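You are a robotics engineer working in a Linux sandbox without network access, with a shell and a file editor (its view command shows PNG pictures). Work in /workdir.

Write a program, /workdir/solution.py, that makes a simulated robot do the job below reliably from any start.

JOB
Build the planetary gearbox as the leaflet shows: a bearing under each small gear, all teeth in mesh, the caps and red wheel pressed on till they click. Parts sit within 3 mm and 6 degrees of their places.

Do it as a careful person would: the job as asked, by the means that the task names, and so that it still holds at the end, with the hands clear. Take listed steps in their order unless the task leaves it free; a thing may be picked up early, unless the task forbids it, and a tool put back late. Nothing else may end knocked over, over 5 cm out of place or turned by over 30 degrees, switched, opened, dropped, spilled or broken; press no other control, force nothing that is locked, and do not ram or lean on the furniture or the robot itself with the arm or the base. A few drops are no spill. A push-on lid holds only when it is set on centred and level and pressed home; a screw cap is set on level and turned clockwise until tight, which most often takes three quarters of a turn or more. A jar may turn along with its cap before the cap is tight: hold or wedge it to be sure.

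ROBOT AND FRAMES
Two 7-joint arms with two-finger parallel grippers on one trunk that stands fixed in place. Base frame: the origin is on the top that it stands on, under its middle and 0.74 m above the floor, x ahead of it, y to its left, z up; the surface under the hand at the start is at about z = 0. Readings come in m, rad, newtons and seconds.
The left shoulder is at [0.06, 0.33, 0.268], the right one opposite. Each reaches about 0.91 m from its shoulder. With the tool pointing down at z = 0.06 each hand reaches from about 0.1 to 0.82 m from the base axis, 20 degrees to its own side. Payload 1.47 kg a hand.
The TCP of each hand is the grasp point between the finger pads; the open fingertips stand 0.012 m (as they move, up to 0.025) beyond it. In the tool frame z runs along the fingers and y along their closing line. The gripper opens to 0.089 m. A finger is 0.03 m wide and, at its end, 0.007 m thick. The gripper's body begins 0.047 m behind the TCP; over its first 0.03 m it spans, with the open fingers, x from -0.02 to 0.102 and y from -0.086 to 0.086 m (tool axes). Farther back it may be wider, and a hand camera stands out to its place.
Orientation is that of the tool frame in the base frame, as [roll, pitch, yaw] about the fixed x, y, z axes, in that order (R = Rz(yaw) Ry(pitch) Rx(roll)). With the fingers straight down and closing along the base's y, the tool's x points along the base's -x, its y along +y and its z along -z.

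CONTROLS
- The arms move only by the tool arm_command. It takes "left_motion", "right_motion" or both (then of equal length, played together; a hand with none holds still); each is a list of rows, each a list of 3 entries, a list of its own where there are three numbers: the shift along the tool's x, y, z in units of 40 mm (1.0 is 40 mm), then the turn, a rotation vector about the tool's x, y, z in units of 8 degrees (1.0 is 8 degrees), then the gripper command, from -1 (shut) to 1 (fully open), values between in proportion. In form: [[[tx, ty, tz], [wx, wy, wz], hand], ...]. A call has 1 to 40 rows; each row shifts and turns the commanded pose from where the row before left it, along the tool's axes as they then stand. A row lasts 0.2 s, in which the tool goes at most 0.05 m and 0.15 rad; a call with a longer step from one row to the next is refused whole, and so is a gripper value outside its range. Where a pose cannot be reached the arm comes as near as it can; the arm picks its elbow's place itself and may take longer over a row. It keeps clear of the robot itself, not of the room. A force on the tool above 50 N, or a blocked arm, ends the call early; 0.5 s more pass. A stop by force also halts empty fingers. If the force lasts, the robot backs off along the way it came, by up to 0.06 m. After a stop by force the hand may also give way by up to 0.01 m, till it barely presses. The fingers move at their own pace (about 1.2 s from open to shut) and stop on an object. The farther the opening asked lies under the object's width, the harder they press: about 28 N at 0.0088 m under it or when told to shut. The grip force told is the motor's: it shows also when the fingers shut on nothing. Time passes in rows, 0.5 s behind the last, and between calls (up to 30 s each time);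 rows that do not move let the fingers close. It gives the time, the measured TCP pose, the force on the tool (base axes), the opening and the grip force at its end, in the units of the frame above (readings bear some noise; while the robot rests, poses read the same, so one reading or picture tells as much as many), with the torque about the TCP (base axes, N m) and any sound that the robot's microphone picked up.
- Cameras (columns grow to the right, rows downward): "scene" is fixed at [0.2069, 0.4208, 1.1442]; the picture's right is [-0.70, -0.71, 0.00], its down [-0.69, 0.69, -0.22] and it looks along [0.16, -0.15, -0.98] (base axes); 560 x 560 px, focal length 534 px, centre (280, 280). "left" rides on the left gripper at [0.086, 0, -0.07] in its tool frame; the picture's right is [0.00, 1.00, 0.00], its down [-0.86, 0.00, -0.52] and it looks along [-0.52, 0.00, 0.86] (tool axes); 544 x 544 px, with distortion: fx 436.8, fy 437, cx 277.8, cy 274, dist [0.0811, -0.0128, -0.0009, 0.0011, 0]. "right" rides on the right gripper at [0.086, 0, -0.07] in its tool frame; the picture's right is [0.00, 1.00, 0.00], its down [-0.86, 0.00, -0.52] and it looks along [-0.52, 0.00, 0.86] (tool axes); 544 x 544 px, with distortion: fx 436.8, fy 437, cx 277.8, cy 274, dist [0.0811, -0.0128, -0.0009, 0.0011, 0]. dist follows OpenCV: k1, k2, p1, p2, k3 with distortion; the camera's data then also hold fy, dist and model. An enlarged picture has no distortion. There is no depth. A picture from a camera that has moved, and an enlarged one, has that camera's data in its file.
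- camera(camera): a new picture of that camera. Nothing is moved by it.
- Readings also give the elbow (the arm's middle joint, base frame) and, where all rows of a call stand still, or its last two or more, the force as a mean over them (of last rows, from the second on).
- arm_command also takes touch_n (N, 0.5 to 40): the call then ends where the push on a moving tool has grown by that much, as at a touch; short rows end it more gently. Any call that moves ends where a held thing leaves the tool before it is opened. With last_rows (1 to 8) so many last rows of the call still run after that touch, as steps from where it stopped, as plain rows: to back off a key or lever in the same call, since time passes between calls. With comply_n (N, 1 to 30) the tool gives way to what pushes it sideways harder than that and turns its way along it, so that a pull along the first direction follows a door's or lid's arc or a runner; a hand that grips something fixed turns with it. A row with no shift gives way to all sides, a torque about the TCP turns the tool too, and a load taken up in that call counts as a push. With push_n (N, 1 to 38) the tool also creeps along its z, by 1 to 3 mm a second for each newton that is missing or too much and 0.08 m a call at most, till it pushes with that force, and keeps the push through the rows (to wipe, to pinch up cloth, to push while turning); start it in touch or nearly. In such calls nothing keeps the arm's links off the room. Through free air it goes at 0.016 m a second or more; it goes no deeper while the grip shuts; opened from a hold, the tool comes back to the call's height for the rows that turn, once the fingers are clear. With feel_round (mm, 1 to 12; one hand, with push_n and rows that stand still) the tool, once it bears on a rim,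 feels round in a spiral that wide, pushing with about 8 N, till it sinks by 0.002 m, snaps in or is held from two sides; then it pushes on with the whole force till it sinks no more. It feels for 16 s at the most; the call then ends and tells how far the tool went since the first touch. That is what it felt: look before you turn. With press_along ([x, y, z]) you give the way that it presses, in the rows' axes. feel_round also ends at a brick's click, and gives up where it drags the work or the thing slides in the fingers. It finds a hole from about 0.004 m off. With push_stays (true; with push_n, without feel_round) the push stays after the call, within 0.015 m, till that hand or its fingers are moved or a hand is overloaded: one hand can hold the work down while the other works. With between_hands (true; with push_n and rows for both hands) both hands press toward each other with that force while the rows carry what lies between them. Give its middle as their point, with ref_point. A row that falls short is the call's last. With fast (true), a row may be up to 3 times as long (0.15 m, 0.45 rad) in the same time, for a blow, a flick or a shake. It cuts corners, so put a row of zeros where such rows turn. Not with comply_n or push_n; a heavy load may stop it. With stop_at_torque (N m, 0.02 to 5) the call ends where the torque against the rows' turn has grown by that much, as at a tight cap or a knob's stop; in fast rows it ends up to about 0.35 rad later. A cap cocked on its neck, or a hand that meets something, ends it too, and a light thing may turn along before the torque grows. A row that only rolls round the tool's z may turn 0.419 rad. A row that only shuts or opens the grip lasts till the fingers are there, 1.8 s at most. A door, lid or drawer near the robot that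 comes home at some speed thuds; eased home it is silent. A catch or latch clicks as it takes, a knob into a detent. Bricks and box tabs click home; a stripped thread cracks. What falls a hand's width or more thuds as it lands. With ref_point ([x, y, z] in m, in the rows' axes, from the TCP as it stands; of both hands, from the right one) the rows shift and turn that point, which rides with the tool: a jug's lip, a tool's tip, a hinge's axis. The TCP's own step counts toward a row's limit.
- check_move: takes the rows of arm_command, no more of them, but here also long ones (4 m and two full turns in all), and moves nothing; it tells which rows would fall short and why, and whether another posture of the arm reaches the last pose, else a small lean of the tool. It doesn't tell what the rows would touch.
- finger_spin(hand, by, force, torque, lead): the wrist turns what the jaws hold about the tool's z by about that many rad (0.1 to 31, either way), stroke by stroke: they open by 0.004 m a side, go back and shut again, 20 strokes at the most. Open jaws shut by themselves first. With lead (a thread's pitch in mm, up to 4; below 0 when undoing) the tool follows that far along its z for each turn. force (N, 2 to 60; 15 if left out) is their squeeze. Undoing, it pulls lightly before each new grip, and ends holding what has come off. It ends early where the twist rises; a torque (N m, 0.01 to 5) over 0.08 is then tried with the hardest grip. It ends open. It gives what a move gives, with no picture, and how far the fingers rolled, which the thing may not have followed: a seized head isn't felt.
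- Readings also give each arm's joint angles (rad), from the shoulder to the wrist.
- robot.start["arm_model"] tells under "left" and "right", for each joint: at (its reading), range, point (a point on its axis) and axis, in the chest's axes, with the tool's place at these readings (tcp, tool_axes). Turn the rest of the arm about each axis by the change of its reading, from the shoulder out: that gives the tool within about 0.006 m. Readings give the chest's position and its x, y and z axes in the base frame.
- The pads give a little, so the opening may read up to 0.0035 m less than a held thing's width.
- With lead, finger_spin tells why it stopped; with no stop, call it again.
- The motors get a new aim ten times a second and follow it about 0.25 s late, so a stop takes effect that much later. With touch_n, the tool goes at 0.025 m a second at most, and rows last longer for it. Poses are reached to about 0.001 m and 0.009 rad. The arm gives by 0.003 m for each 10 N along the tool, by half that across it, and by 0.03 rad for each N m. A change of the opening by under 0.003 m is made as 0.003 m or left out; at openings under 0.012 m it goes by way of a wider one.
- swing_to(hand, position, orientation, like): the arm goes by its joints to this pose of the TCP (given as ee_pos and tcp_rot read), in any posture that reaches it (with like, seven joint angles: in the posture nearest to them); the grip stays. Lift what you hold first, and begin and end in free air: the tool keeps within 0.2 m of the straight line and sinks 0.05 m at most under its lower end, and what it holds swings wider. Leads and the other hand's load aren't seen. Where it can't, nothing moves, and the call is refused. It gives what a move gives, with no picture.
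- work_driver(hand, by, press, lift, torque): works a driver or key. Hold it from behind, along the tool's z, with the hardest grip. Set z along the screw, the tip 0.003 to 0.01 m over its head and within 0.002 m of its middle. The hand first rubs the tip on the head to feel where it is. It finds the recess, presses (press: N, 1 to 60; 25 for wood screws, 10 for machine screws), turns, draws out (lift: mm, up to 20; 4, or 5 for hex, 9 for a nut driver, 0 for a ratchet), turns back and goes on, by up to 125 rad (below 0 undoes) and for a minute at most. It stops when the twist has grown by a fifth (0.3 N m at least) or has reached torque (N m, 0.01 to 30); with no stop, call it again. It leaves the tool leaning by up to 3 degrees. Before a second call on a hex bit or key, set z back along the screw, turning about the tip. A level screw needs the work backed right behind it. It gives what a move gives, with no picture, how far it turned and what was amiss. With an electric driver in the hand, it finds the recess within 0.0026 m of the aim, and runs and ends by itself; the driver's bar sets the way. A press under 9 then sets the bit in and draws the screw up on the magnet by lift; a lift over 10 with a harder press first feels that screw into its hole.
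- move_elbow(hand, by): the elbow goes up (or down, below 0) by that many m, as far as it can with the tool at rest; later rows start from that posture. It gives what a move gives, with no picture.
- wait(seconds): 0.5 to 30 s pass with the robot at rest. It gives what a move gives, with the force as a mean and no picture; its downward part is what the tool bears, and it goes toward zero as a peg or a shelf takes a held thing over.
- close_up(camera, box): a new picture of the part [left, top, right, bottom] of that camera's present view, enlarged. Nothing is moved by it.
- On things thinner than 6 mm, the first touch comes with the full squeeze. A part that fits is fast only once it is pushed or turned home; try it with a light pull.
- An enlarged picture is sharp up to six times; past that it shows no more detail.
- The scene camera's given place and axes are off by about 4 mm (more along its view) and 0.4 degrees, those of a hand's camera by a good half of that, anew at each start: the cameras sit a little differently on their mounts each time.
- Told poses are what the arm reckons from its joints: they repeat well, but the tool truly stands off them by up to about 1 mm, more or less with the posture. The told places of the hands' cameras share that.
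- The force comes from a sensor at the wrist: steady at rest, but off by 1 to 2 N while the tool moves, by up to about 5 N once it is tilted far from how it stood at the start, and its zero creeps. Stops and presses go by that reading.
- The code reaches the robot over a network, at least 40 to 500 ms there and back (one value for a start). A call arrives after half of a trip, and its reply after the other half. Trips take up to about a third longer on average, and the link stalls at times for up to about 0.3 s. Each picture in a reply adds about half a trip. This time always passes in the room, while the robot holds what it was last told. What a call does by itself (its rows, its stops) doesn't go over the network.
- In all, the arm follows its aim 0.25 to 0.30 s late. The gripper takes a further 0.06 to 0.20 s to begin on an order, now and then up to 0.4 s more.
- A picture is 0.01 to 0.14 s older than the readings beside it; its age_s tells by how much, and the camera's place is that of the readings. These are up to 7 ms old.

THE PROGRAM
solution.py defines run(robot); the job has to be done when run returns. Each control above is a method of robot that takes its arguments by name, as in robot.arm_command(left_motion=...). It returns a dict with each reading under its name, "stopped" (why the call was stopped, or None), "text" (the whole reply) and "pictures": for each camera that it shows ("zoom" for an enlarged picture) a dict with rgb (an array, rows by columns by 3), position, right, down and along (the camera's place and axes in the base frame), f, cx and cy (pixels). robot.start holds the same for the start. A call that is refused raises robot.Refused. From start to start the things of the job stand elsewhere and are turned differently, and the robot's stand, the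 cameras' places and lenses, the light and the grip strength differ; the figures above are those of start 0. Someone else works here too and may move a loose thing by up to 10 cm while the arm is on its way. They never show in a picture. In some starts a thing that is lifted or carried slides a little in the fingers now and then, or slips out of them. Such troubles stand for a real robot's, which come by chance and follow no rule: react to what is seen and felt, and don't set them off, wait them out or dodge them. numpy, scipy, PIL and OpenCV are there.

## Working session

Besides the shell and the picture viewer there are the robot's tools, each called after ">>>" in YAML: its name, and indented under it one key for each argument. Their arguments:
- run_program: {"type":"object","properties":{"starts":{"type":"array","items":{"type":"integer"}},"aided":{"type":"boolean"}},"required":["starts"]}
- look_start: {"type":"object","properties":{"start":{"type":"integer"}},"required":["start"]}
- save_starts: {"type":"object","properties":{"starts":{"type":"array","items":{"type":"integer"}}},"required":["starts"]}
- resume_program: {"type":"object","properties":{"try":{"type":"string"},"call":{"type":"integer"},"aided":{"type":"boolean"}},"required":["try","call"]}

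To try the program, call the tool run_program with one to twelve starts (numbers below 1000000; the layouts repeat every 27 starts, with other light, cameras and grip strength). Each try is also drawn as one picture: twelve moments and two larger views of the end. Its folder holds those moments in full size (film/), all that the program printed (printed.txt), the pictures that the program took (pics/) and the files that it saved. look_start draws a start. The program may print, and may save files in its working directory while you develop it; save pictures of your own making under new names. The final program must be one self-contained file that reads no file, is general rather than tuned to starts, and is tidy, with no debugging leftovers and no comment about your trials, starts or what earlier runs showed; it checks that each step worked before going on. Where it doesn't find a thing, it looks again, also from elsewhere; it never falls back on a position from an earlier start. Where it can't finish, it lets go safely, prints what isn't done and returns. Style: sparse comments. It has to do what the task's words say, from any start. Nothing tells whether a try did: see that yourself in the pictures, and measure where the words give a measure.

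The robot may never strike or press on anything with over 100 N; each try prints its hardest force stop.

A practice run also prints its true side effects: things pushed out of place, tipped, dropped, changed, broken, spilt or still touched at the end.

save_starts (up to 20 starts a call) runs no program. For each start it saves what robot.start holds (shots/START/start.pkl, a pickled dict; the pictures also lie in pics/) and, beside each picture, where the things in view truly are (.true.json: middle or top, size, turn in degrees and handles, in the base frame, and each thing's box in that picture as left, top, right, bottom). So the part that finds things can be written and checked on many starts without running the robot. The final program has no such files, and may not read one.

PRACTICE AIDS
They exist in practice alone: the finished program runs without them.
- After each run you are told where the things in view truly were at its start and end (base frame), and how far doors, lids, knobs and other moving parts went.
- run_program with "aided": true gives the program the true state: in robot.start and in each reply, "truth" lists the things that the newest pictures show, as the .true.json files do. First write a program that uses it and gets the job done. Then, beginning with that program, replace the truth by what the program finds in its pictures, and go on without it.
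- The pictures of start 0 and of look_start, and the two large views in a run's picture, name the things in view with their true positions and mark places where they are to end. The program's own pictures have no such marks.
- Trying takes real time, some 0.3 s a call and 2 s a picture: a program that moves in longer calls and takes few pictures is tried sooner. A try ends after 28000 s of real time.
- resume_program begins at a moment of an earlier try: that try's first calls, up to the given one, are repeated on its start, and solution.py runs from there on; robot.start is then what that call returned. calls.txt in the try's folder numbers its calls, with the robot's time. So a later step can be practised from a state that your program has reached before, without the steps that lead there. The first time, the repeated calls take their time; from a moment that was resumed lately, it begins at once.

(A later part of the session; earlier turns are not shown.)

```bash
cd /workdir; cat dev/p1_geometry.py dev/p2_parts.py
```

```text
"""Builds the planetary gearbox: bearings, sun, planets, ring, spacers, cover, caps, drive wheel."""
import contextlib
import copy
import heapq
import itertools
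from dataclasses import dataclass, replace

import cv2
import numpy as np
from scipy.optimize import least_squares
from scipy.spatial.transform import Rotation

MM = 1e-3
DEG = np.pi / 180
UP = np.array([0., 0., 1.])
HANDS = ('left', 'right')


class Trouble(Exception):
    """A step went wrong in a way that another attempt may mend."""


# ---------------------------------------------------------------- poses

def pose(at=(0, 0, 0), turn=(0, 0, 0)):
    T = np.eye(4)
    T[:3, :3] = Rotation.from_rotvec(turn).as_matrix()
    T[:3, 3] = at
    return T


def flat(x, y, z=0., yaw=0.):
    return pose((x, y, z), (0, 0, yaw))


def inverse(T):
    U = np.eye(4)
    U[:3, :3] = T[:3, :3].T
    U[:3, 3] = -T[:3, 3] @ T[:3, :3]
    return U


def apply(T, points):
    return np.asarray(points) @ T[:3, :3].T + T[:3, 3]


def shifted(T, by):
    return pose(by) @ T


def raised(T, by):
    return shifted(T, by * UP)


def turned(T, turn, about=None):
    about = T[:3, 3] if about is None else about
    return pose(about, turn) @ shifted(T, -np.asarray(about))


def turn_of(R):
    return Rotation.from_matrix(R[..., :3, :3]).as_rotvec()


def yaw_of(T):
    return np.arctan2(T[1, 0], T[0, 0])


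def level(T, z=0.):
    return flat(*T[:2, 3], z, yaw_of(T))


def lean_of(T):
    return np.arccos(np.clip(T[2, 2], -1, 1))


def wrap(angle, period=2 * np.pi):
    return (angle + period / 2) % period - period / 2


def norm(v):
    return np.linalg.norm(v, axis=-1)


def unit(v):
    return v / np.maximum(norm(v), 1e-12)[..., None]


def heading(angle):
    angle = np.asarray(angle, float)
    return np.stack([np.cos(angle), np.sin(angle), 0 * angle], -1)


def apart(a, b):
    return norm(np.asarray(a)[..., :2] - np.asarray(b)[..., :2])


def grid(*axes):
    return np.stack(np.meshgrid(*axes, indexing='ij'), -1).reshape(-1, len(axes))


def span(half, step):
    n = int(round(half / step))
    return np.arange(-n, n + 1) * step


# ---------------------------------------------------------------- the parts

PLATE, PIN_TOP, POST_TOP = 12 * MM, 26.8 * MM, 60 * MM
PIN_ANGLES = np.array([90, 210, 330]) * DEG
PINS = np.vstack([np.zeros(3), 36 * MM * heading(PIN_ANGLES)])
POSTS = 60 * MM * np.array([[1, 1, 0], [-1, 1, 0], [-1, -1, 0], [1, -1, 0]])
GEAR_PITCH, RING_PITCH = 30 * DEG, 10 * DEG


def rim(r, z, at=(0, 0, 0), count=48):
    """Edge points of a circle (mm), each with its tangent."""
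    a = (np.arange(count) + .5) * 2 * np.pi / count
    return np.hstack([(r * heading(a) + z * UP) * MM + at, heading(a + np.pi / 2)])


def stroke(a, b, count):
    a, b = np.array(a) * MM, np.array(b) * MM
    s = (np.arange(count)[:, None] + .5) / count
    return np.hstack([a + s * (b - a), np.tile(unit(b - a), (count, 1))])


def around(edges, times):
    """The edges and their mirror images, repeated round the axis."""
    edges = np.vstack([edges, edges * [1, -1, 1, 1, -1, 1]])
    turns = [flat(0, 0, 0, 2 * np.pi * i / times)[:3, :3] for i in range(times)]
    return np.vstack([(edges.reshape(-1, 3) @ R.T).reshape(-1, 6) for R in turns])


def chain(corners, z, count):
    return np.vstack([stroke((*a, z), (*b, z), count) for a, b in zip(corners, corners[1:])])


def drum(r, low, high, at=(0, 0, 0), bore=0.):
    return [at[0], at[1], r * MM, low * MM, high * MM, bore * MM]


@dataclass
class Shape:
    """Edges to fit, drums that hide them, and the drums whose sides show as lines."""
    edges: np.ndarray
    drums: np.ndarray
    sides: np.ndarray

    @property
    def radius(self):
        return (norm(self.drums[:, :2]) + self.drums[:, 2]).max()

    @property
    def height(self):
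        return self.drums[:, 4].max()


def shape(edges, drums, sides=()):
    drums = np.array(drums)
    return Shape(np.vstack(edges), drums, drums[list(sides)])


def gear_teeth(z=14):
    return around(chain([(14.2, 1.87), (15.6, 2.1), (17, 2.08), (18.3, 1.65), (19.2, 1.21)], z, 2), 12)


def gear_drums(bore):
    teeth = [drum(2.1, 0, 14, r * MM * heading(a)) for a in np.arange(12) * GEAR_PITCH for r in (15.5, 18.3)]
    return [drum(14.2, 0, 14, bore=bore)] + teeth


def base_shape():
    edges, studs = [around(np.vstack([stroke((75, 0, 11), (75, 62, 11), 10), stroke((74, 0, 12), (74, 62, 12), 3)]), 4)], []
    for p in PINS:
        edges += [rim(2.8, 26.8, p, 16), rim(3.8, 25.4, p, 16), rim(5.4, 13.9, p, 16)]
        studs.append(drum(3.8, 14, 25.4, p))
    for p in POSTS:
        edges += [rim(3, 60, p, 24), rim(4, 58.6, p, 24)]
        studs.append(drum(4, 12, 58.6, p))
    plate = [drum(17, 0, 11, p * MM) for p in grid(span(58, 19.3), span(58, 19.3))]
    return shape(edges, studs + plate, range(8))


def cover_shape():
    diagonal = heading(45 * DEG)
    spokes = [stroke(a * diagonal + (4.3, -4.3, 8), b * diagonal + (4.3, -4.3, 8), n)
              for a, b, n in ((15, 28, 3), (43, 74, 8))]
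    circles = [rim(41.05, 8, count=80), rim(30.9, 8, count=64), rim(14.1, 8, count=32)]
    circles += [rim(10.05, 8, p, 24) for p in POSTS]
    circles = np.vstack(circles)
    circles = circles[(abs(abs(circles[:, 0]) - abs(circles[:, 1])) > 9.5 * MM) | (norm(circles[:, :2]) > 85 * MM)]
    holes = [rim(6.6, 8, count=32)] + [rim(4.43, 8, p, 24) for p in POSTS]
    drums = [drum(41, 0, 8, bore=31), drum(14, 0, 8, bore=6.6)] + [drum(10, 0, 8, p, 4.4) for p in POSTS]
    drums += [drum(6.2, 0, 8, r * MM * unit(p)) for p in POSTS for r in np.arange(18, 74, 6)]
    return shape([circles, around(np.vstack(spokes), 4), *holes], drums)


def ring_shape():
    flanks = np.vstack([stroke((52.87, 1.23, 15.8), (57.22, 3.64, 15.8), 3),
                        stroke((57.22, 3.9, 15.8), (57.15, 4.7, 15.8), 1)])
    teeth = [drum(2, 0, 16, 54.6 * MM * heading(a)) for a in np.arange(36) * RING_PITCH]
    return shape([rim(66, 15.8, count=140), rim(66, 0, count=70), around(flanks, 36)], [drum(66, 0, 16, bore=57.3)] + teeth)


def wheel_shape():
    a = np.arange(129) * np.pi / 64
    outline = list((16.4 + .58 * np.cos(16 * a))[:, None] * heading(a)[:, :2])
    return shape([chain(outline, 18, 1), chain(outline, 0, 1)], [drum(16.5, 0, 18)])


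SHAPES = {
    'base': base_shape(),
    'bearing': shape([rim(10.98, 6.6), rim(10.56, 7), rim(9.42, 7), rim(5.69, 7), rim(4.36, 7), rim(3.95, 6.6), rim(10.98, .4)],
                     [drum(11, 0, 6.8, bore=4)]),
    'sun': shape([gear_teeth(), rim(10.22, 25), rim(11.44, 23.8), rim(11.44, 14), rim(4.8, 50), rim(5.99, 48.2), rim(5.99, 25)],
                 [drum(11.47, 14, 24), drum(6, 24, 48.4), drum(4.8, 48, 50)] + gear_drums(0), (0, 1)),
    'planet': shape([gear_teeth(), rim(11.08, 25), rim(11.46, 24.5), rim(11.46, 14), rim(5.43, 25), rim(4.94, 24.4)],
                    [drum(11.47, 14, 24.8, bore=4.9)] + gear_drums(4.9), (0,)),
    'ring': ring_shape(),
    'spacer': shape([rim(7.59, 29), rim(7.98, 28.53), rim(7.98, .3), rim(5.35, 29), rim(4.34, 27.93)],
                    [drum(7.98, .3, 28.6, bore=4.4), drum(7.5, 0, 29, bore=5.4)], (0,)),
    'cover': cover_shape(),
    'cap': shape([rim(8.95, .52), rim(7.5, 14.5)],
                 [drum(8.95, .5, 12, bore=4.2), drum(8.45, 0, 1, bore=5.25), drum(7.45, 10, 14.5), drum(4, 10, 16)], (0,)),
    'wheel': wheel_shape(),
    'mug': shape([rim(42, 95)], [drum(44, 0, 95)]),
}


GEAR_UNDERSIDE = [gear_teeth(0), rim(12.1, 0), rim(11.2, .9),
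                  around(stroke((19.2, 1.21, 1), (19.2, 1.21, 13), 4), 12)]
UNDERSIDES = {
    'sun': GEAR_UNDERSIDE,
    'planet': GEAR_UNDERSIDE,
    'bearing': [rim(r, 0) for r in (10.56, 9.42, 5.69, 4.36)],
    'spacer': [rim(7.59, 0), rim(5.35, 0), rim(4.34, 1.07)],
    'cap': [rim(8.45, 0), rim(5.25, 0), rim(4.2, 1.05)],
}
WHEEL_HOLE = shape([rim(7.2, 0), rim(6.2, 1)], [drum(16.5, 1, 18, bore=6.2), drum(16.5, 0, 1, bore=7.2)])


@dataclass
class Kind:
    """pitch: the turn after which it looks the same. width and tips: how wide and how far down it is gripped."""
    count: int
    colour: str
    pitch: float = 0.
    width: float = 0.
    tips: float = 0.


KINDS = {
    'base': Kind(1, 'grey', 90 * DEG),
    'bearing': Kind(4, 'red', 0, .022, .001),
    'sun': Kind(1, 'yellow', GEAR_PITCH, .023, .0157),
    'planet': Kind(3, 'blue', GEAR_PITCH, .023, .0157),
    'ring': Kind(1, 'orange', RING_PITCH, .0155, .005),
    'spacer': Kind(4, 'black', 0, .016, .010),
    'cover': Kind(1, 'white', 90 * DEG, .082, .0005),
    'cap': Kind(4, 'green', 0, .018, .0025),
    'wheel': Kind(1, 'red', 22.5 * DEG, .034, .003),
    'mug': Kind(0, 'green'),
}
GEARS, PRESSED, LARGE = ('sun', 'planet'), ('cap', 'wheel'), ('base', 'ring', 'cover')
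REVERSIBLE = ('bearing', 'spacer')
FALLEN_LEANS = {'bearing': [90], 'sun': [112], 'planet': [90, 130, 180], 'spacer': [90], 'cap': [90, 120, 180],
                'wheel': [90, 180]}
RACK_HEIGHT, REST_HEIGHT = 12 * MM, 8 * MM
TIPPED = 25 * DEG


@dataclass(eq=False)
class Thing:
    """doubt: the size of a pixel (m) in the picture that placed it. others: further poses that would look much the same.
    unsure: it may have fallen, and has not been looked at closely since.
    """
    kind: str
    pose: np.ndarray
    doubt: float = 0.
    others: tuple = ()
    measured: bool = False
    unsure: bool = False

    @property
    def tipped(self):
        return lean_of(self.pose) > TIPPED

    @property
    def shape(self):
        form = SHAPES[self.kind]
        return replace(form, edges=np.vstack([form.edges, *UNDERSIDES.get(self.kind, ())])) if self.tipped else form

    @property
    def middle(self):
        return apply(self.pose, self.shape.height / 2 * UP)

    @property
    def upended(self):
        return turned(self.pose, np.pi * self.pose[:3, 0], self.middle)

    @property
    def size(self):
        return np.hypot(self.shape.radius, self.shape.height / 2)

    @property
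    def bottom(self):
        x, y, r, low, high, _ = self.shape.drums.T
        return min((apply(self.pose, np.c_[x, y, z])[:, 2] - r * np.sin(lean_of(self.pose))).min() for z in (low, high))
```

```bash
cd /workdir; cat dev/p6_control.py dev/p9_job.py
```

```text
# ---------------------------------------------------------------- working one arm

class Arm:
    """aim and opening are what the arm was last told; load is the held thing in the tool frame, hold how it was taken."""

    def __init__(self, robot, hand):
        self.robot, self.hand, self.reply = robot, hand, robot.start
        self.chain = Chain(robot.start, hand)
        self.aim, self.opening, self.load, self.hold = self.tool, WIDE_OPEN, None, None
        self.clicks = 0
        self.mount, self.calibrated, self.seats = np.eye(4), False, []
        self.lens = self.take(robot.start['pictures'][hand])

    def read(self, name):
        return np.array(self.reply[f'{self.hand}_{name}'])

    @property
    def tool(self):
        return pose(self.read('ee_pos'), Rotation.from_euler('xyz', self.read('tcp_rot')).as_rotvec())

    @property
    def joints(self):
        return self.read('joint angles')

    @property
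    def gap(self):
        return float(self.read('finger_gap'))

    @property
    def holding(self):
        return self.load is not None and self.gap > .003

    def check_load(self):
        """Fingers that have closed further have either lost the load, or caught it by a thinner part as it slid down."""
        while self.holding and self.gap < self.hold.width - .006:
            self.hold = replace(self.hold, width=self.gap + MM)
            self.load.pose = inverse(self.aim) @ raised(self.aim @ self.load.pose, -.015)
            self.open(0)
        if self.load and not self.holding:
            raise Trouble(f'the {self.load.kind} has slipped out')

    @property
    def seat(self):
        """The camera's told place in the tool frame, averaged against the noise of the readings."""
        seats = np.array(self.seats)
        return pose(seats[:, :3, 3].mean(0), Rotation.from_matrix(seats[:, :3, :3]).mean().as_rotvec())

    def tool_in(self, view):
        return view.told @ inverse(self.seat)

    def body(self, gap=None):
        """The balls of the gripper and of what it holds, in the tool frame."""
        balls = gripper_balls(self.gap if gap is None else gap)
        return balls if self.load is None else np.vstack([balls, carried(self.load.pose, shape_balls(self.load.shape))])

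    def balls(self, q=None):
        """A few large balls round the whole arm, as it stands or for each of the postures."""
        if q is None:
            return self.balls(self.joints[None])[0]
        load = [(*self.load.middle, self.load.shape.radius + .005)] if self.load else []
        return np.concatenate([self.chain.balls(q), carried(self.chain.forward(q)[0], np.array(GRIPPER_HULL + load))], 1)

    def send(self, rows, **options):
        rows = [[list(map(float, shift / .04)), list(map(float, turn / (8 * DEG))), 2 * self.opening / WIDE_OPEN - 1]
                for shift, turn in rows]
        self.reply = self.robot.arm_command(**{f'{self.hand}_motion': rows}, **options)
        self.clicks += any(sound in str(self.reply.get('heard')) for sound in ('snap', 'click'))
        return self.reply['stopped'] is None

    def follow(self, poses, **options):
        """One row to each pose; False if something stopped the arm."""
        for i in range(0, len(poses), 40):
            path = [self.aim, *poses[i:i + 40]]
            steps = [inverse(a) @ b for a, b in zip(path, path[1:])]
            done = self.send([(T[:3, 3], turn_of(T)) for T in steps], **options)
            done = done and norm(self.tool[:3, 3] - path[-1][:3, 3]) < .012
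            self.aim = path[-1]
            if not done:
                self.aim = self.reached(path)
                return False
        return True

    def reached(self, path):
        """After a stop the arm's aim lies on its path, as far along as the tool got."""
        poses = np.array([T for a, b in zip(path, path[1:]) for T in line(a, b, .0004)])
        off = norm(poses[:, :3, 3] - self.tool[:3, 3]) + .05 * norm(turn_of(poses @ inverse(self.tool)))
        return poses[off.argmin()] if off.min() < .004 else self.tool

    def slide(self, goal, step=.02, **options):
        return self.follow(line(self.aim, goal, step), **options)

    def rise(self, by, step=.015):
        return self.slide(raised(self.aim, by), step)

    def open(self, opening):
        self.opening = float(np.clip(opening, 0, WIDE_OPEN))
        self.send([(np.zeros(3), np.zeros(3))])

    def swing(self, q):
        goal = self.chain.forward(q[None])[0][0]
        self.reply = self.robot.swing_to(hand=self.hand, position=goal[:3, 3].tolist(), like=q.tolist(),
                                         orientation=Rotation.from_matrix(goal[:3, :3]).as_euler('xyz').tolist())
        done = norm(self.tool[:3, 3] - goal[:3, 3]) < .005
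        self.aim = goal if done else self.tool
        return done

    def take(self, picture):
        view = View(picture, self.mount)
        self.seats.append(inverse(self.tool) @ view.told)
        return view

    def look(self):
        return self.take(self.robot.camera(camera=self.hand)['pictures'][self.hand])

    def sight(self, tool):
        """The camera as it would stand with the tool at that pose."""
        view = copy.copy(self.lens)
        view.frame = tool @ self.seat @ self.mount
        return view

    def zoom(self, point, half):
        """An enlarged picture of what lies within half of the point."""
        view = self.sight(self.aim)
        side = int(np.clip(2.2 * half * view.scale(point), 92, view.size[0] - 1))
        corner = np.clip(view.project(point) - side / 2, 0, view.size - side).astype(int)
        reply = self.robot.close_up(camera=self.hand, box=[*corner.tolist(), *(corner + side).tolist()])
        return self.take(reply['pictures']['zoom'])

    def screens(self, view):
        """What of the hand and its load can hide things in the view."""
        tool = self.tool_in(view)
        held = [(tool @ self.load.pose, self.load.shape.drums)] if self.load else []
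        return [(tool, finger_boxes(self.gap - .001))] + held


def line(start, goal, step):
    """Poses on the straight way to the goal, at most step apart."""
    shift, turn = goal[:3, 3] - start[:3, 3], turn_of(goal @ inverse(start))
    count = int(np.ceil(max(norm(shift) / step, norm(turn) / min(.12, 30 * step), 1)))
    return [shifted(turned(start, turn * s), shift * s) for s in np.arange(1, count + 1) / count]


# ---------------------------------------------------------------- the job

@dataclass
class Step:
    """at: the seat on the base. entry: the height above it of the first touch. caught: below this it cannot fall off."""
    kind: str
    at: np.ndarray
    entry: float
    caught: float


STEPS = ([Step('bearing', p + .014 * UP, .013, .008) for p in PINS]
         + [Step('sun', .014 * UP, .008, .005)]
         + [Step('planet', p + .014 * UP, .014, .0062) for p in PINS[1:]]
         + [Step('ring', .012 * UP, .016, .008)]
         + [Step('spacer', p + .012 * UP, .048, .036) for p in POSTS]
         + [Step('cover', .041 * UP, .023, .012)]
         + [Step('cap', p + .05 * UP, .010, .005) for p in POSTS]
         + [Step('wheel', .052 * UP, .012, .006)])
ATTEMPTS, PATIENCE = 30, 900


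def seat_of(table, step):
    """Where the part belongs, turned so that its teeth meet the gaps of the gears already there."""
    turns = lambda kind: np.array([yaw_of(t.pose) - yaw_of(table.base.pose) for t in table.built if t.kind == kind])
    turn = 0.
    if step.kind == 'planet':
        turn = GEAR_PITCH / 2 - turns('sun')[0]
    elif step.kind == 'ring':
        turn = np.angle(np.exp(12j * turns('planet')).mean()) / 36 + RING_PITCH / 2
    return table.base.pose @ flat(*step.at, turn)


def line_up(table, arm, step):
    """Brings the load just over its seat; gives the tool's pose for the seat."""
    carry(table, arm, seat_of(table, step), PLACE_SLACK)
    view = locate_base(table, arm)
    if step.kind in ('planet', 'ring'):
        read_gears(table, arm, view)
    seat = seat_of(table, step)
    seen = find_load(arm, view)
    tool = tool_for(arm, seat)
    fingers = carried(tool[None], gripper_balls(arm.gap))
    if not seen or lean_of(arm.aim @ arm.load.pose) > 15 * DEG or gap_to_things(fingers, table.things())[0] < -MM:
        raise Trouble(f'the {step.kind} does not sit well in the fingers')
    low = raised(tool, step.entry + .007)
    over = raised(low, max((arm.aim - low)[2, 3] - .01, 0))
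    arm.follow(line(arm.aim, over, .01) + line(over, low, .008))
    arm.check_load()
    view = zoom_on_load(arm, .004)
    if not find_load(arm, view, .002):
        raise Trouble(f'the {step.kind} does not sit well in the fingers')
    # The arm strays a little from its aim, and about half of that lasts.
    stray = (arm.tool_in(view) - arm.aim)[:3, 3]
    return shifted(tool_for(arm, seat), -.5 * stray)


def insert(table, arm, step, misses):
    """Sets the load on its seat; after a miss, the aim is varied a little."""
    tool = shifted(line_up(table, arm, step), .7 * MM * (misses > 1) * heading(2.4 * misses))
    height = lower(arm, tool, step.entry + .003, 5)
    log('lowered', height / MM, tool[:3, :3].T @ (arm.tool - tool)[:3, 3] / MM, tool[:3, :3].T @ arm.read('wrist_force'))
    for _ in range(3):
        before = height
        if .002 < height < step.entry - .001:
            height = lower(arm, tool, height, 9)
            log('  again', height / MM, tool[:3, :3].T @ (arm.tool - tool)[:3, 3] / MM, tool[:3, :3].T @ arm.read('wrist_force'))
        if before - height < .001:
            break
    arm.check_load()
    if not -.003 < height < step.caught:
        raise Trouble(f'the {step.kind} does not go in')
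    seat = seat_of(table, step)
    part = Thing(step.kind, seat @ flat(0, 0, 0, yaw_of(inverse(seat) @ arm.aim @ arm.load.pose)))
    let_go(arm, PLACE_SLACK)
    return part


def inspect(table, arm, part, step):
    """Checks that the part is down on its seat. If not, it counts as loose again."""
    view = arm.zoom(part.middle, part.size + .008)
    spin = .1 if KINDS[part.kind].pitch else FIXED
    fit = Fit(view, part.shape, part.pose, (.001, .001, .006, .04, .04, spin), screens_for(table, arm, view, part))
    T, quality = fit.solve((.0018, .0018, .006), own_turns(part.kind), keep=5)
    change = inverse(part.pose) @ T
    log('seated', change[:3, 3] / MM, turn_of(change) / DEG, 'q', quality)
    too_high = change[2, 3] > .002 + step.caught * (part.kind in PRESSED)
    if quality < GOOD_FIT or norm(change[:2, 3]) > .004 or lean_of(change) > 4 * DEG or too_high:
        table.dropped = part.kind
        if quality > GOOD_FIT:
            table.loose.append(Thing(part.kind, T, measured=True))
        else:
            table.lost_at = part.middle
        raise Trouble(f'the {part.kind} is not in its place')
    part.pose = part.pose @ flat(0, 0, 0, yaw_of(change))


def press(table, arm, part):
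    """Presses a part with the shut fingertips till it clicks."""
    choices = itertools.product(SCORES, PITCHES, ((arm, arm.aim), (arm, None), (table.other(arm), None)))
    for least, pitch, (arm, near) in choices:
        if found := best_tool(table, arm, pinch(part.shape.height * UP, 0, pitch, 0.), part.pose, part, 0., near, least):
            break
    else:
        raise Trouble(f'there is no room to press the {part.kind}')
    tool, clicks = found[1], table.clicks()
    if near is None or apart(arm.aim[:3, 3], tool[:3, 3]) > .04:
        table.travel(arm, raised(tool, .04))
    arm.slide(raised(tool, .025), .01)
    arm.open(0)
    arm.slide(raised(tool, .01), .005)
    for options in ({'touch_n': 20}, {'touch_n': 38}, {}):
        arm.slide(raised(tool, -.02), .001, **options)
        log('pressed', (arm.tool - tool)[:3, 3] / MM, arm.reply.get('heard'))
        if table.clicks() > clicks:
            break
    arm.rise(.04)


def recover(table):
    """Notes a load that is gone, and brings the hands up into free air."""
    for arm in table.arms:
        if arm.load and not arm.holding:
            log('LOST', arm.load.kind, arm.tool[:3, 3] / MM)
            table.dropped, table.lost_at, arm.load = arm.load.kind, arm.tool[:3, 3] * (1, 1, 0), None
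        if arm.aim[2, 3] < HOVER - .005:
            lift(arm)


def fetch(table, step):
    """Takes the step's part, or brings it a stage nearer to that. One that lies on the base comes first."""
    unbuilt = KINDS[step.kind].count - sum(t.kind == step.kind for t in table.built)
    if table.barred:
        check_base(table)
    if table.lost_at is not None:
        table.search({step.kind: unbuilt}, table.lost_at, 6)
        table.lost_at = None
    table.search({step.kind: 1})
    examined = []
    for _ in range(6):
        if thing := next((t for t in table.loose if t.kind == step.kind and t.unsure and t not in examined), None):
            examined.append(thing)
            examine(table, thing)
    things = [t for t in table.loose if t.kind == step.kind]
    if not things:
        table.dropped = step.kind
        raise Trouble(f'no {step.kind} is to be seen')
    try:
        thing, arm, hold, tool, spot = plan(table, [t for t in things if table.on_base(t.middle)] or things, seat_of(table, step))
    except Trouble:
        table.barred.clear()
        table.loose = [t for t in table.loose if t not in things]
        raise
    log('plan', arm.hand, thing.middle / MM, spot is not None, 'pitch', lean_of(tool @ DOWN) / DEG, 'lean', lean_of(thing.pose) / DEG)
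    pick(table, arm, thing, hold, tool)
    if spot is not None:
        set_down(table, arm, spot @ hold.tool @ arm.load.pose if hold.aslant else spot)
    return spot is None


def do_step(table, step):
    """Gets one part into its place. A hold that has failed three times is given up for a new one."""
    part, misses, why, ready = None, 0, 'it took too many attempts', False
    deadline = table.clock() + PATIENCE
    for attempt in itertools.takewhile(lambda _: table.clock() < deadline, range(ATTEMPTS)):
        log('----', step.kind, attempt)
        try:
            if table.holder() and (not ready or misses and misses % 3 == 0):
                ready = False
                put_aside(table, table.holder())
                misses += misses > 0
            if not part:
                ready = bool(table.holder()) or fetch(table, step)
                if not ready:
                    continue
                arm, clicks, misses = table.holder(), table.clicks(), misses + 1
                placed = insert(table, arm, step, misses - 1)
                inspect(table, arm, placed, step)
                table.built.append(part := placed)
            if step.kind in GEARS:
                read_gears(table, arm, arm.look())
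            if step.kind in PRESSED and table.clicks() == clicks:
                press(table, arm, part)
                if table.clicks() == clicks:
                    raise Trouble(f'the {step.kind} does not click')
            return table.barred.clear()
        except Exception as trouble:
            log('TROUBLE', trouble)
            recover(table)
            why, ready = trouble, ready and bool(table.holder())
    raise Trouble(why)


def prepare(table):
    """Finds the parts and the base's turn, and corrects the hand cameras on the largest things in their reach."""
    table.search({kind: spec.count for kind, spec in KINDS.items()})
    for attempt in range(8):
        if table.base and not table.base.measured:
            with contextlib.suppress(Trouble):
                orient_base(table, table.arms_for(table.base)[attempt % 2])
        if table.base and table.base.measured:
            break
        if not table.base or attempt % 2:
            near, table.base = table.base and table.base.middle, None
            table.search({'base': 1}, near)
    else:
        raise Trouble('the base is not to be seen')
    for arm, thing in itertools.product(table.arms_for(table.base), [table.base] + [t for t in table.loose if t.kind == 'ring']):
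        if not arm.calibrated:
            with contextlib.suppress(Trouble):
                calibrate(table, arm, thing)
    table.barred.clear()


def withdraw(table):
    """Sets down what is still held, if need be right where it is, and takes the hands away from the work."""
    table.barred.clear()
    for _ in range(3):
            recover(table)
            if table.holder():
                put_aside(table, table.holder())
    if arm := table.holder():
        arm.slide(raised(arm.aim, -arm.aim[2, 3]), .003, touch_n=4)
        let_go(arm, PICK_SLACK)
    for arm in table.arms if table.base else ():
        table.park(arm, np.array([[*table.base.middle, .15]]))


def run(robot):
    table, done = None, 0
    try:
        table = Table(robot)
        prepare(table)
        for step in STEPS:
            do_step(table, step)
            done += 1
        print('The gearbox is built.')
    except Exception as trouble:
        log('TROUBLE final', trouble)
        print(f'Stopped, as {trouble}. Not done:', ', '.join(step.kind for step in STEPS[done:]))
    if table:
        with contextlib.suppress(robot.Refused):
            withdraw(table)
```

```bash
cd /workdir; cat dev/p7_table.py
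```

```text
# ---------------------------------------------------------------- knowing the table and moving over it

CELL = .02
CELLS = np.arange(-.64, .22, CELL), span(.74, CELL)
SAFE_HEIGHT = .062
STATION_STEP = 20 * DEG


class Table:
    """What is known to lie on the table, and the arms' ways between it."""

    def __init__(self, robot):
        self.robot = robot
        self.arms = [Arm(robot, hand) for hand in HANDS]
        self.loose, self.built, self.base = [], [], None
        self.wood, self.barred = {}, []
        self.dropped, self.lost_at = None, None
        self.random = np.random.default_rng(0)
        views = [View(robot.start['pictures'][name]) for name in ('scene', *HANDS)]
        support = self.lay_out(views)
        for attempt in range(4):
            if support[1:].sum() > 4:
                break
            foot = (self.room.gap_to_leaflet(self.cells) < .06) & (self.room.local(self.cells)[:, 0] < 0)
            arm, tool, _ = sorted(self.outlooks, key=lambda o: -(o[2][0] & foot).sum())[3 * attempt]
            with contextlib.suppress(Trouble):
                self.travel(arm, tool)
            views.append(arm.look())
            support = self.lay_out(views)

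    def lay_out(self, views):
        """The leaflet leans before the wall, so it tells where the table and the wall are."""
        leaflet, support = find_leaflet(views)
        self.room = Room(leaflet, {arm.hand: arm.chain for arm in self.arms})
        self.cells = apply(leaflet, grid(*CELLS, [0]))
        self.bare = np.zeros(len(self.cells), bool)
        self.unseen = np.tile(self.room.on_table(self.cells), (2, 1))
        self.stations = {arm.hand: self.plan_stations(arm) for arm in self.arms}
        self.shoulders = {arm.hand: self.plan_shoulders(arm) for arm in self.arms}
        self.outlooks = self.plan_outlooks()
        return support

    def holder(self):
        return next((arm for arm in self.arms if arm.load), None)

    def clicks(self):
        return sum(arm.clicks for arm in self.arms)

    def clock(self):
        return max(arm.reply['clock'] for arm in self.arms)

    def other(self, arm):
        return self.arms[arm is self.arms[0]]

    def arms_for(self, thing):
        """The arms, the better placed one first."""
        return sorted(self.arms, key=lambda a: abs(apart(a.chain.shoulder, thing.middle) - .42) - .1 * a.calibrated)

    def things(self, but=None):
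        return [t for t in [self.base, *self.built, *self.loose] if t is not None and t is not but]

    def move_base(self, T):
        for thing in self.built:
            thing.pose = T @ inverse(self.base.pose) @ thing.pose
        self.base.pose = T

    # ------------------------------------------------------------ ways

    def gaps(self, arm, q, body, things, other=None):
        """For each posture the gaps to the room and to the things, and the height of the hand's lowest point."""
        gripper, links = carried(arm.chain.forward(q)[0], body), arm.chain.balls(q)
        room = self.room.gap(arm.hand, links, gripper)
        # The other arm counts as it stands or, if it is still to make way, by its shoulder turned aside.
        choices = self.shoulders[self.other(arm).hand] if other is None else [other.balls()]
        balls = np.concatenate([links, gripper], 1)
        room = np.minimum(room, np.max([gap_to_balls(balls, choice) for choice in choices], 0) + .005)
        for count, (hand, posture) in enumerate(self.barred, 1):
            inside = 1 - distance(q, posture) / (.15 * count ** .5)
            room = np.where((hand == arm.hand) & (inside > 0), np.minimum(room, -.006 - .014 * inside), room)
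        return room, gap_to_things(gripper, things), (gripper[..., 2] - gripper[..., 3]).min(1)

    def plan_stations(self, arm):
        """Postures in the open, to pass through and to wait in."""
        places = ((.21, .22), (.27, .14), (.27, .3), (.38, .16), (.38, .32), (.52, .16), (.52, .3), (.64, .2))
        q, fine = arm.chain.solve([arm.chain.around(*place, azimuth, turn) for place in places
                                   for azimuth in span(2.8, STATION_STEP) for turn in span(2.4, 1.2)])
        gripper = carried(arm.chain.forward(q)[0], arm.body())
        return q[fine & (self.room.gap(arm.hand, arm.chain.balls(q), gripper) > .02)]

    def outward(self, arm):
        """How many steps each station is turned away from the robot's middle."""
        return np.rint(self.stations[arm.hand][:, 0] * arm.chain.signs[0] * np.sign(arm.chain.shoulder[1]) / STATION_STEP)

    def cut_off(self, arm, q):
        """Which postures lie beyond a sector without stations, through which the arm can hardly swing."""
        steps = np.unique(np.rint(self.stations[arm.hand][:, 0] / STATION_STEP))
        sectors = steps - np.arange(len(steps))
        return sectors[abs(steps - q[:, :1] / STATION_STEP).argmin(1)] != sectors[abs(steps).argmin()]

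    def plan_shoulders(self, arm):
        """Where the shoulder's bulge is with the arm ahead, and turned as far outward as the room lets it."""
        steps = self.outward(arm)
        last = next(i for i in itertools.count() if i + 1 not in steps)
        return arm.chain.balls(self.stations[arm.hand][[abs(steps - i).argmin() for i in (0, last)]])[:, :1]

    def route(self, arm, goal, other=None):
        """The postures to swing through on the way to the goal posture."""
        ends, things, body = np.array([arm.joints, goal]), self.things(), arm.body()

        def gap(q):
            room, near, low = self.gaps(arm, q, body, things, other)
            return np.min([room, near + .005, low - SAFE_HEIGHT + .02], 0)

        # A way may be as tight as its ends are, but only close to them.
        tight = gap(ends).clip(-.02) - .003
        roomy = lambda q: gap(q) > (tight + .03 * distance(q[:, None], ends)).min(1).clip(None, .02)
        free = lambda a, b: roomy(between([a, b], .06)[1:]).all()
        if free(*ends):
            return ends
        steps = [(*shift, height) for shift in grid(span(.07, .07), span(.07, .07)) for height in (.02, .12)]
        q, fine = arm.chain.solve([shifted(T, step) for T in arm.chain.forward(ends)[0] for step in steps])
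        nearby = (ends + self.random.normal(size=(100, 2, 7)) * (.25, .2, 0, .2, .4, .3, .6)).reshape(-1, 7)
        nodes = np.vstack([q[fine], nearby[arm.chain.comfortable(nearby)], self.stations[arm.hand]])
        way = find_way(np.vstack([ends, nodes[roomy(nodes)]]), free)
        if way is None:
            raise Trouble(f'the {arm.hand} arm finds no free way')
        return way

    def go(self, arm, way):
        """Swings in short legs, which keep to the way. A refused leg is halved till the refused posture is known."""
        legs = [q for a, b in zip(way, way[1:]) for q in np.linspace(a, b, int(abs(b - a)[0] / 1.1) + 2)[1:]]
        refusals = 0
        while legs:
            try:
                arrived = arm.swing(legs[0])
                arm.check_load()
                if not arrived:
                    self.barred.append((arm.hand, arm.joints + .1 * unit(legs[0] - arm.joints)))
                    raise Trouble(f'the {arm.hand} arm was stopped on its way')
                legs.pop(0)
            except self.robot.Refused:
                log('REFUSED', arm.hand, arm.joints, legs[0], self.other(arm).joints)
                refusals += 1
                if distance(arm.joints, legs[0]) < .1 or refusals > 4:
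                    self.barred.append((arm.hand, legs[0]))
                    raise Trouble(f'the {arm.hand} arm would meet the robot')
                legs.insert(0, (arm.joints + legs[0]) / 2)

    def park(self, arm, swept):
        """Takes the arm as well clear of the swept balls as it can get, unless it is so already."""
        def crowding(q):
            gaps = np.array([gap_to_balls(balls[:, None], swept) for balls in arm.balls(q)])
            return np.log(np.exp(-gaps / .025).sum(1))

        now = crowding(arm.joints[None])[0]
        if now < -2.5:
            return
        q = self.stations[arm.hand][self.outward(arm) > -5]
        if arm.load:
            q = q[self.room.on_table(arm.chain.forward(q)[0][:, :3, 3], -.05)]
        crowded = crowding(q)
        q, crowded = q[crowded < now - .3], crowded[crowded < now - .3]
        q = q[np.argsort(crowded.clip(-6) + .3 * distance(q, arm.joints))]
        for _ in range(4):
            if len(q):
                with contextlib.suppress(Trouble):
                    return self.go(arm, self.route(arm, q[0], self.other(arm)))
                q = q[abs(q[:, 0] - q[0, 0]) > .5]

    def travel(self, arm, tool):
        """Takes the hand to a pose in free air, with the other arm out of its way."""
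        (goal,), (fine,) = arm.chain.solve([tool])
        if not fine:
            raise Trouble(f'the {arm.hand} arm cannot reach there')
        other = self.other(arm)
        for attempt in range(3):
            try:
                way = self.route(arm, goal) if attempt < 2 else [goal, goal]
                self.park(other, arm.balls(between(way, .2)).reshape(-1, 4))
                if self.gaps(arm, goal[None], arm.body(), [], other)[0] < -.02:
                    raise Trouble(f'the {other.hand} arm is in the way')
                return self.go(arm, self.route(arm, goal, other))
            except Trouble as trouble:
                log('travel:', trouble)
                arm.check_load()
                if attempt == 2 or self.gaps(arm, goal[None], arm.body(), [])[0] < -.012:
                    self.barred.append((arm.hand, goal))
                    raise
                self.park(arm, np.array([[*other.chain.shoulder, .55]]))

    # ------------------------------------------------------------ looking about

    def clear_part(self, arm, view):
        """The pixels that show the table top or what stands on it."""
        coarse = view.size // 6
        points = view.drop((grid(np.arange(coarse[0]), np.arange(coarse[1])) + .5) * view.size / coarse)
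        balls = np.vstack([carried(arm.tool, arm.body()[::2]), self.other(arm).balls()]) + (0, 0, 0, .004)
        balls = balls[norm(balls[:, :3] - view.eye) > .06]
        clear = self.room.on_table(points, .15 if self.dropped else 0) & (norm(points - view.eye) < .7)
        clear[clear] = self.room.in_sight(view.eye, points[clear], balls)
        return cv2.resize(clear.reshape(coarse).T.astype(np.uint8), view.size, interpolation=cv2.INTER_NEAREST) > 0

    def observe(self, arm):
        """Takes a wide picture and brings what is known of the table up to date."""
        view = arm.look()
        clear, colours = self.clear_part(arm, view), log_colours(view.rgb, 1)
        wood = wood_colour(colours[clear])
        if wood is not None:
            self.wood[arm.hand] = wood
        masks = colour_masks(colours - self.wood.get(arm.hand, (.25, -.35, 5.2)))
        pixels = view.project(self.cells)
        visible = view.inside(pixels) & view.lookup(clear, pixels)
        self.unseen &= ~covered(visible)
        self.bare[visible] = view.lookup(cv2.blur(masks['wood'].astype(np.float32), (9, 9)), pixels[visible]) > .9
        for thing in list(self.loose):
            outline = silhouette(view, thing.kind, thing.pose) > 0
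            if outline.any() and view.inside(view.project(thing.middle)) and (masks['wood'] & clear)[outline].mean() > .75:
                self.loose.remove(thing)
        for thing in self.built:
            drawn = cv2.dilate(silhouette(view, thing.kind, thing.pose), np.ones((9, 9), np.uint8))
            masks[KINDS[thing.kind].colour] &= drawn == 0
        self.note(spot_things(view, masks, clear, self.poses_of, self.dropped))
        return view

    def on_base(self, point, margin=0.):
        return bool(self.base and abs(apply(inverse(self.base.pose), point)[:2]).max() < .075 + margin)

    def poses_of(self, kind, place):
        """The likely and the unlikely poses of a thing seen there; one that was measured likely lies as it did."""
        likely, unlikely = resting_poses(kind, kind == self.dropped, self.on_base(place, .03))
        known = [t.pose for t in self.loose if t.kind == kind and t.measured and apart(t.middle, place) < t.size + .005]
        return (known[:1], likely + unlikely) if known else (likely, unlikely)

    def note(self, spotted):
        """A spotted thing is the nearest known one of its kind that is not yet accounted for, or else a new one."""
        def nearest(thing, among):
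            pairs = [(apart(t.middle, thing.middle) - t.shape.radius, t) for t in among if t.kind == thing.kind]
            return min(pairs, key=lambda pair: pair[0], default=(1, None))

        seen = []
        for thing in sorted(spotted, key=lambda t: nearest(t, self.loose)[0]):
            fallen = thing.kind == self.dropped
            if thing.kind == 'base':
                self.base = self.base or thing
            elif (fallen or not self.on_base(thing.middle)) and nearest(thing, seen)[0] > .008:
                gap, twin = nearest(thing, [t for t in self.loose if t not in seen])
                if gap > (.03 if fallen else .01):
                    self.loose.append(twin := replace(thing, unsure=fallen))
                elif thing.doubt < 1.5 * twin.doubt:
                    twin.measured &= np.allclose(twin.pose[2], thing.pose[2])
                    twin.pose, twin.doubt, twin.others = thing.pose, thing.doubt, thing.others
                seen.append(twin)

    def plan_outlooks(self):
        """Poses to look over the table from, with the cells that each would cover."""
        found = []
        for arm in self.arms:
            tools = [arm.chain.around(*place, azimuth, turn, pitch * DEG)
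                     for azimuth in span(150, 15) * DEG for place in ((.24, .26), (.38, .3), (.52, .3), (.63, .24))
                     for turn, pitch in ((0, 20), (1.5, 0), (-1.5, 0), (2.6, 0), (-2.6, 0))]
            q, fine = arm.chain.solve(tools)
            fine &= self.gaps(arm, q, arm.body(), [])[0] > .05
            for tool in itertools.compress(tools, fine):
                view = arm.sight(tool)
                pixels = view.project(self.cells)
                visible = view.inside(pixels) & (pixels[:, 1] < .68 * view.size[1]) & self.room.on_table(self.cells)
                visible[visible] = self.room.in_sight(view.eye, self.cells[visible], POLE[:0])
                found.append((arm, tool, covered(visible)))
        return found

    def missing(self, wanted):
        known = [t.kind for t in self.things() if t not in self.built]
        return [kind for kind, count in wanted.items() if known.count(kind) < count]

    def search(self, wanted, near=None, looks=60):
        """Looks over the table till as many loose things of each kind are known as wanted."""
        outlooks, fresh = list(self.outlooks), False
        centre = apply(self.room.leaflet, (-.2, 0, 0)) if near is None else near
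        worth = 1 / (1 + (apart(self.cells, centre) / (.5 if near is None else .12)) ** 4) + .002
        if near is not None:
            self.unseen[:] = self.room.on_table(self.cells)
        for _ in range(min(looks, len(outlooks))):
            if not self.missing(wanted):
                break
            sizes = sorted({int(kind in LARGE) for kind in self.missing(wanted)})
            gains = np.array([(cover & self.unseen)[sizes].sum(0) @ worth for _, _, cover in outlooks])
            if not gains.any():
                if fresh:
                    break
                self.unseen[:], fresh = self.room.on_table(self.cells), True
                continue
            effort = [1 + .3 * apart(tool[:3, 3], arm.aim[:3, 3]) for arm, tool, _ in outlooks]
            arm, tool, _ = outlooks.pop(np.argmax(gains / effort))
            with contextlib.suppress(Trouble):
                self.travel(arm, tool)
                self.observe(arm)


def inner_cells(chosen, margin):
    """The cells round which all within the margin are chosen."""
    size = 2 * int(np.ceil(margin / CELL)) + 1
    disc = cv2.getStructuringElement(cv2.MORPH_ELLIPSE, (size, size))
    return cv2.erode(chosen.reshape(len(CELLS[0]), -1).astype(np.uint8), disc).ravel() > 0


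def covered(visible):
    """The cells on which a small thing, and a large one, would show whole."""
    return np.array([inner_cells(visible, margin) for margin in (.015, .075)])


def distance(a, b):
    """How far apart two postures are; the wrist's joints move less of the arm."""
    return norm((a - b) * [1, 1, 1, .7, .4, .4, .3])


def between(postures, step):
    return np.vstack([np.linspace(a, b, int(distance(a, b) / step) + 2) for a, b in zip(postures, postures[1:])])


def find_way(nodes, free):
    """From the first node to the second by free legs, which are tested only as they come into question."""
    lengths = distance(nodes[:, None], nodes)
    near = lengths <= np.percentile(lengths, 3, axis=1).clip(.65)
    before, queue = {}, [(0, 0, 0, 0)]
    while 1 not in before:
        if not queue:
            return None
        _, gone, i, parent = heapq.heappop(queue)
        if i not in before and (i == 0 or free(nodes[parent], nodes[i])):
            before[i] = parent
            for j in np.flatnonzero(near[i] | near[:, i]):
                heapq.heappush(queue, (gone + lengths[i, j] + 2 * lengths[j, 1], gone + lengths[i, j], j, i))
    way = [1]
    while way[-1] != 0:
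        earlier = [before[way[-1]]]
        while earlier[-1] != 0:
            earlier.append(before[earlier[-1]])
        way.append(next((i for i in earlier[:0:-1] if free(nodes[i], nodes[way[-1]])), earlier[0]))
    return nodes[way[::-1]]
```

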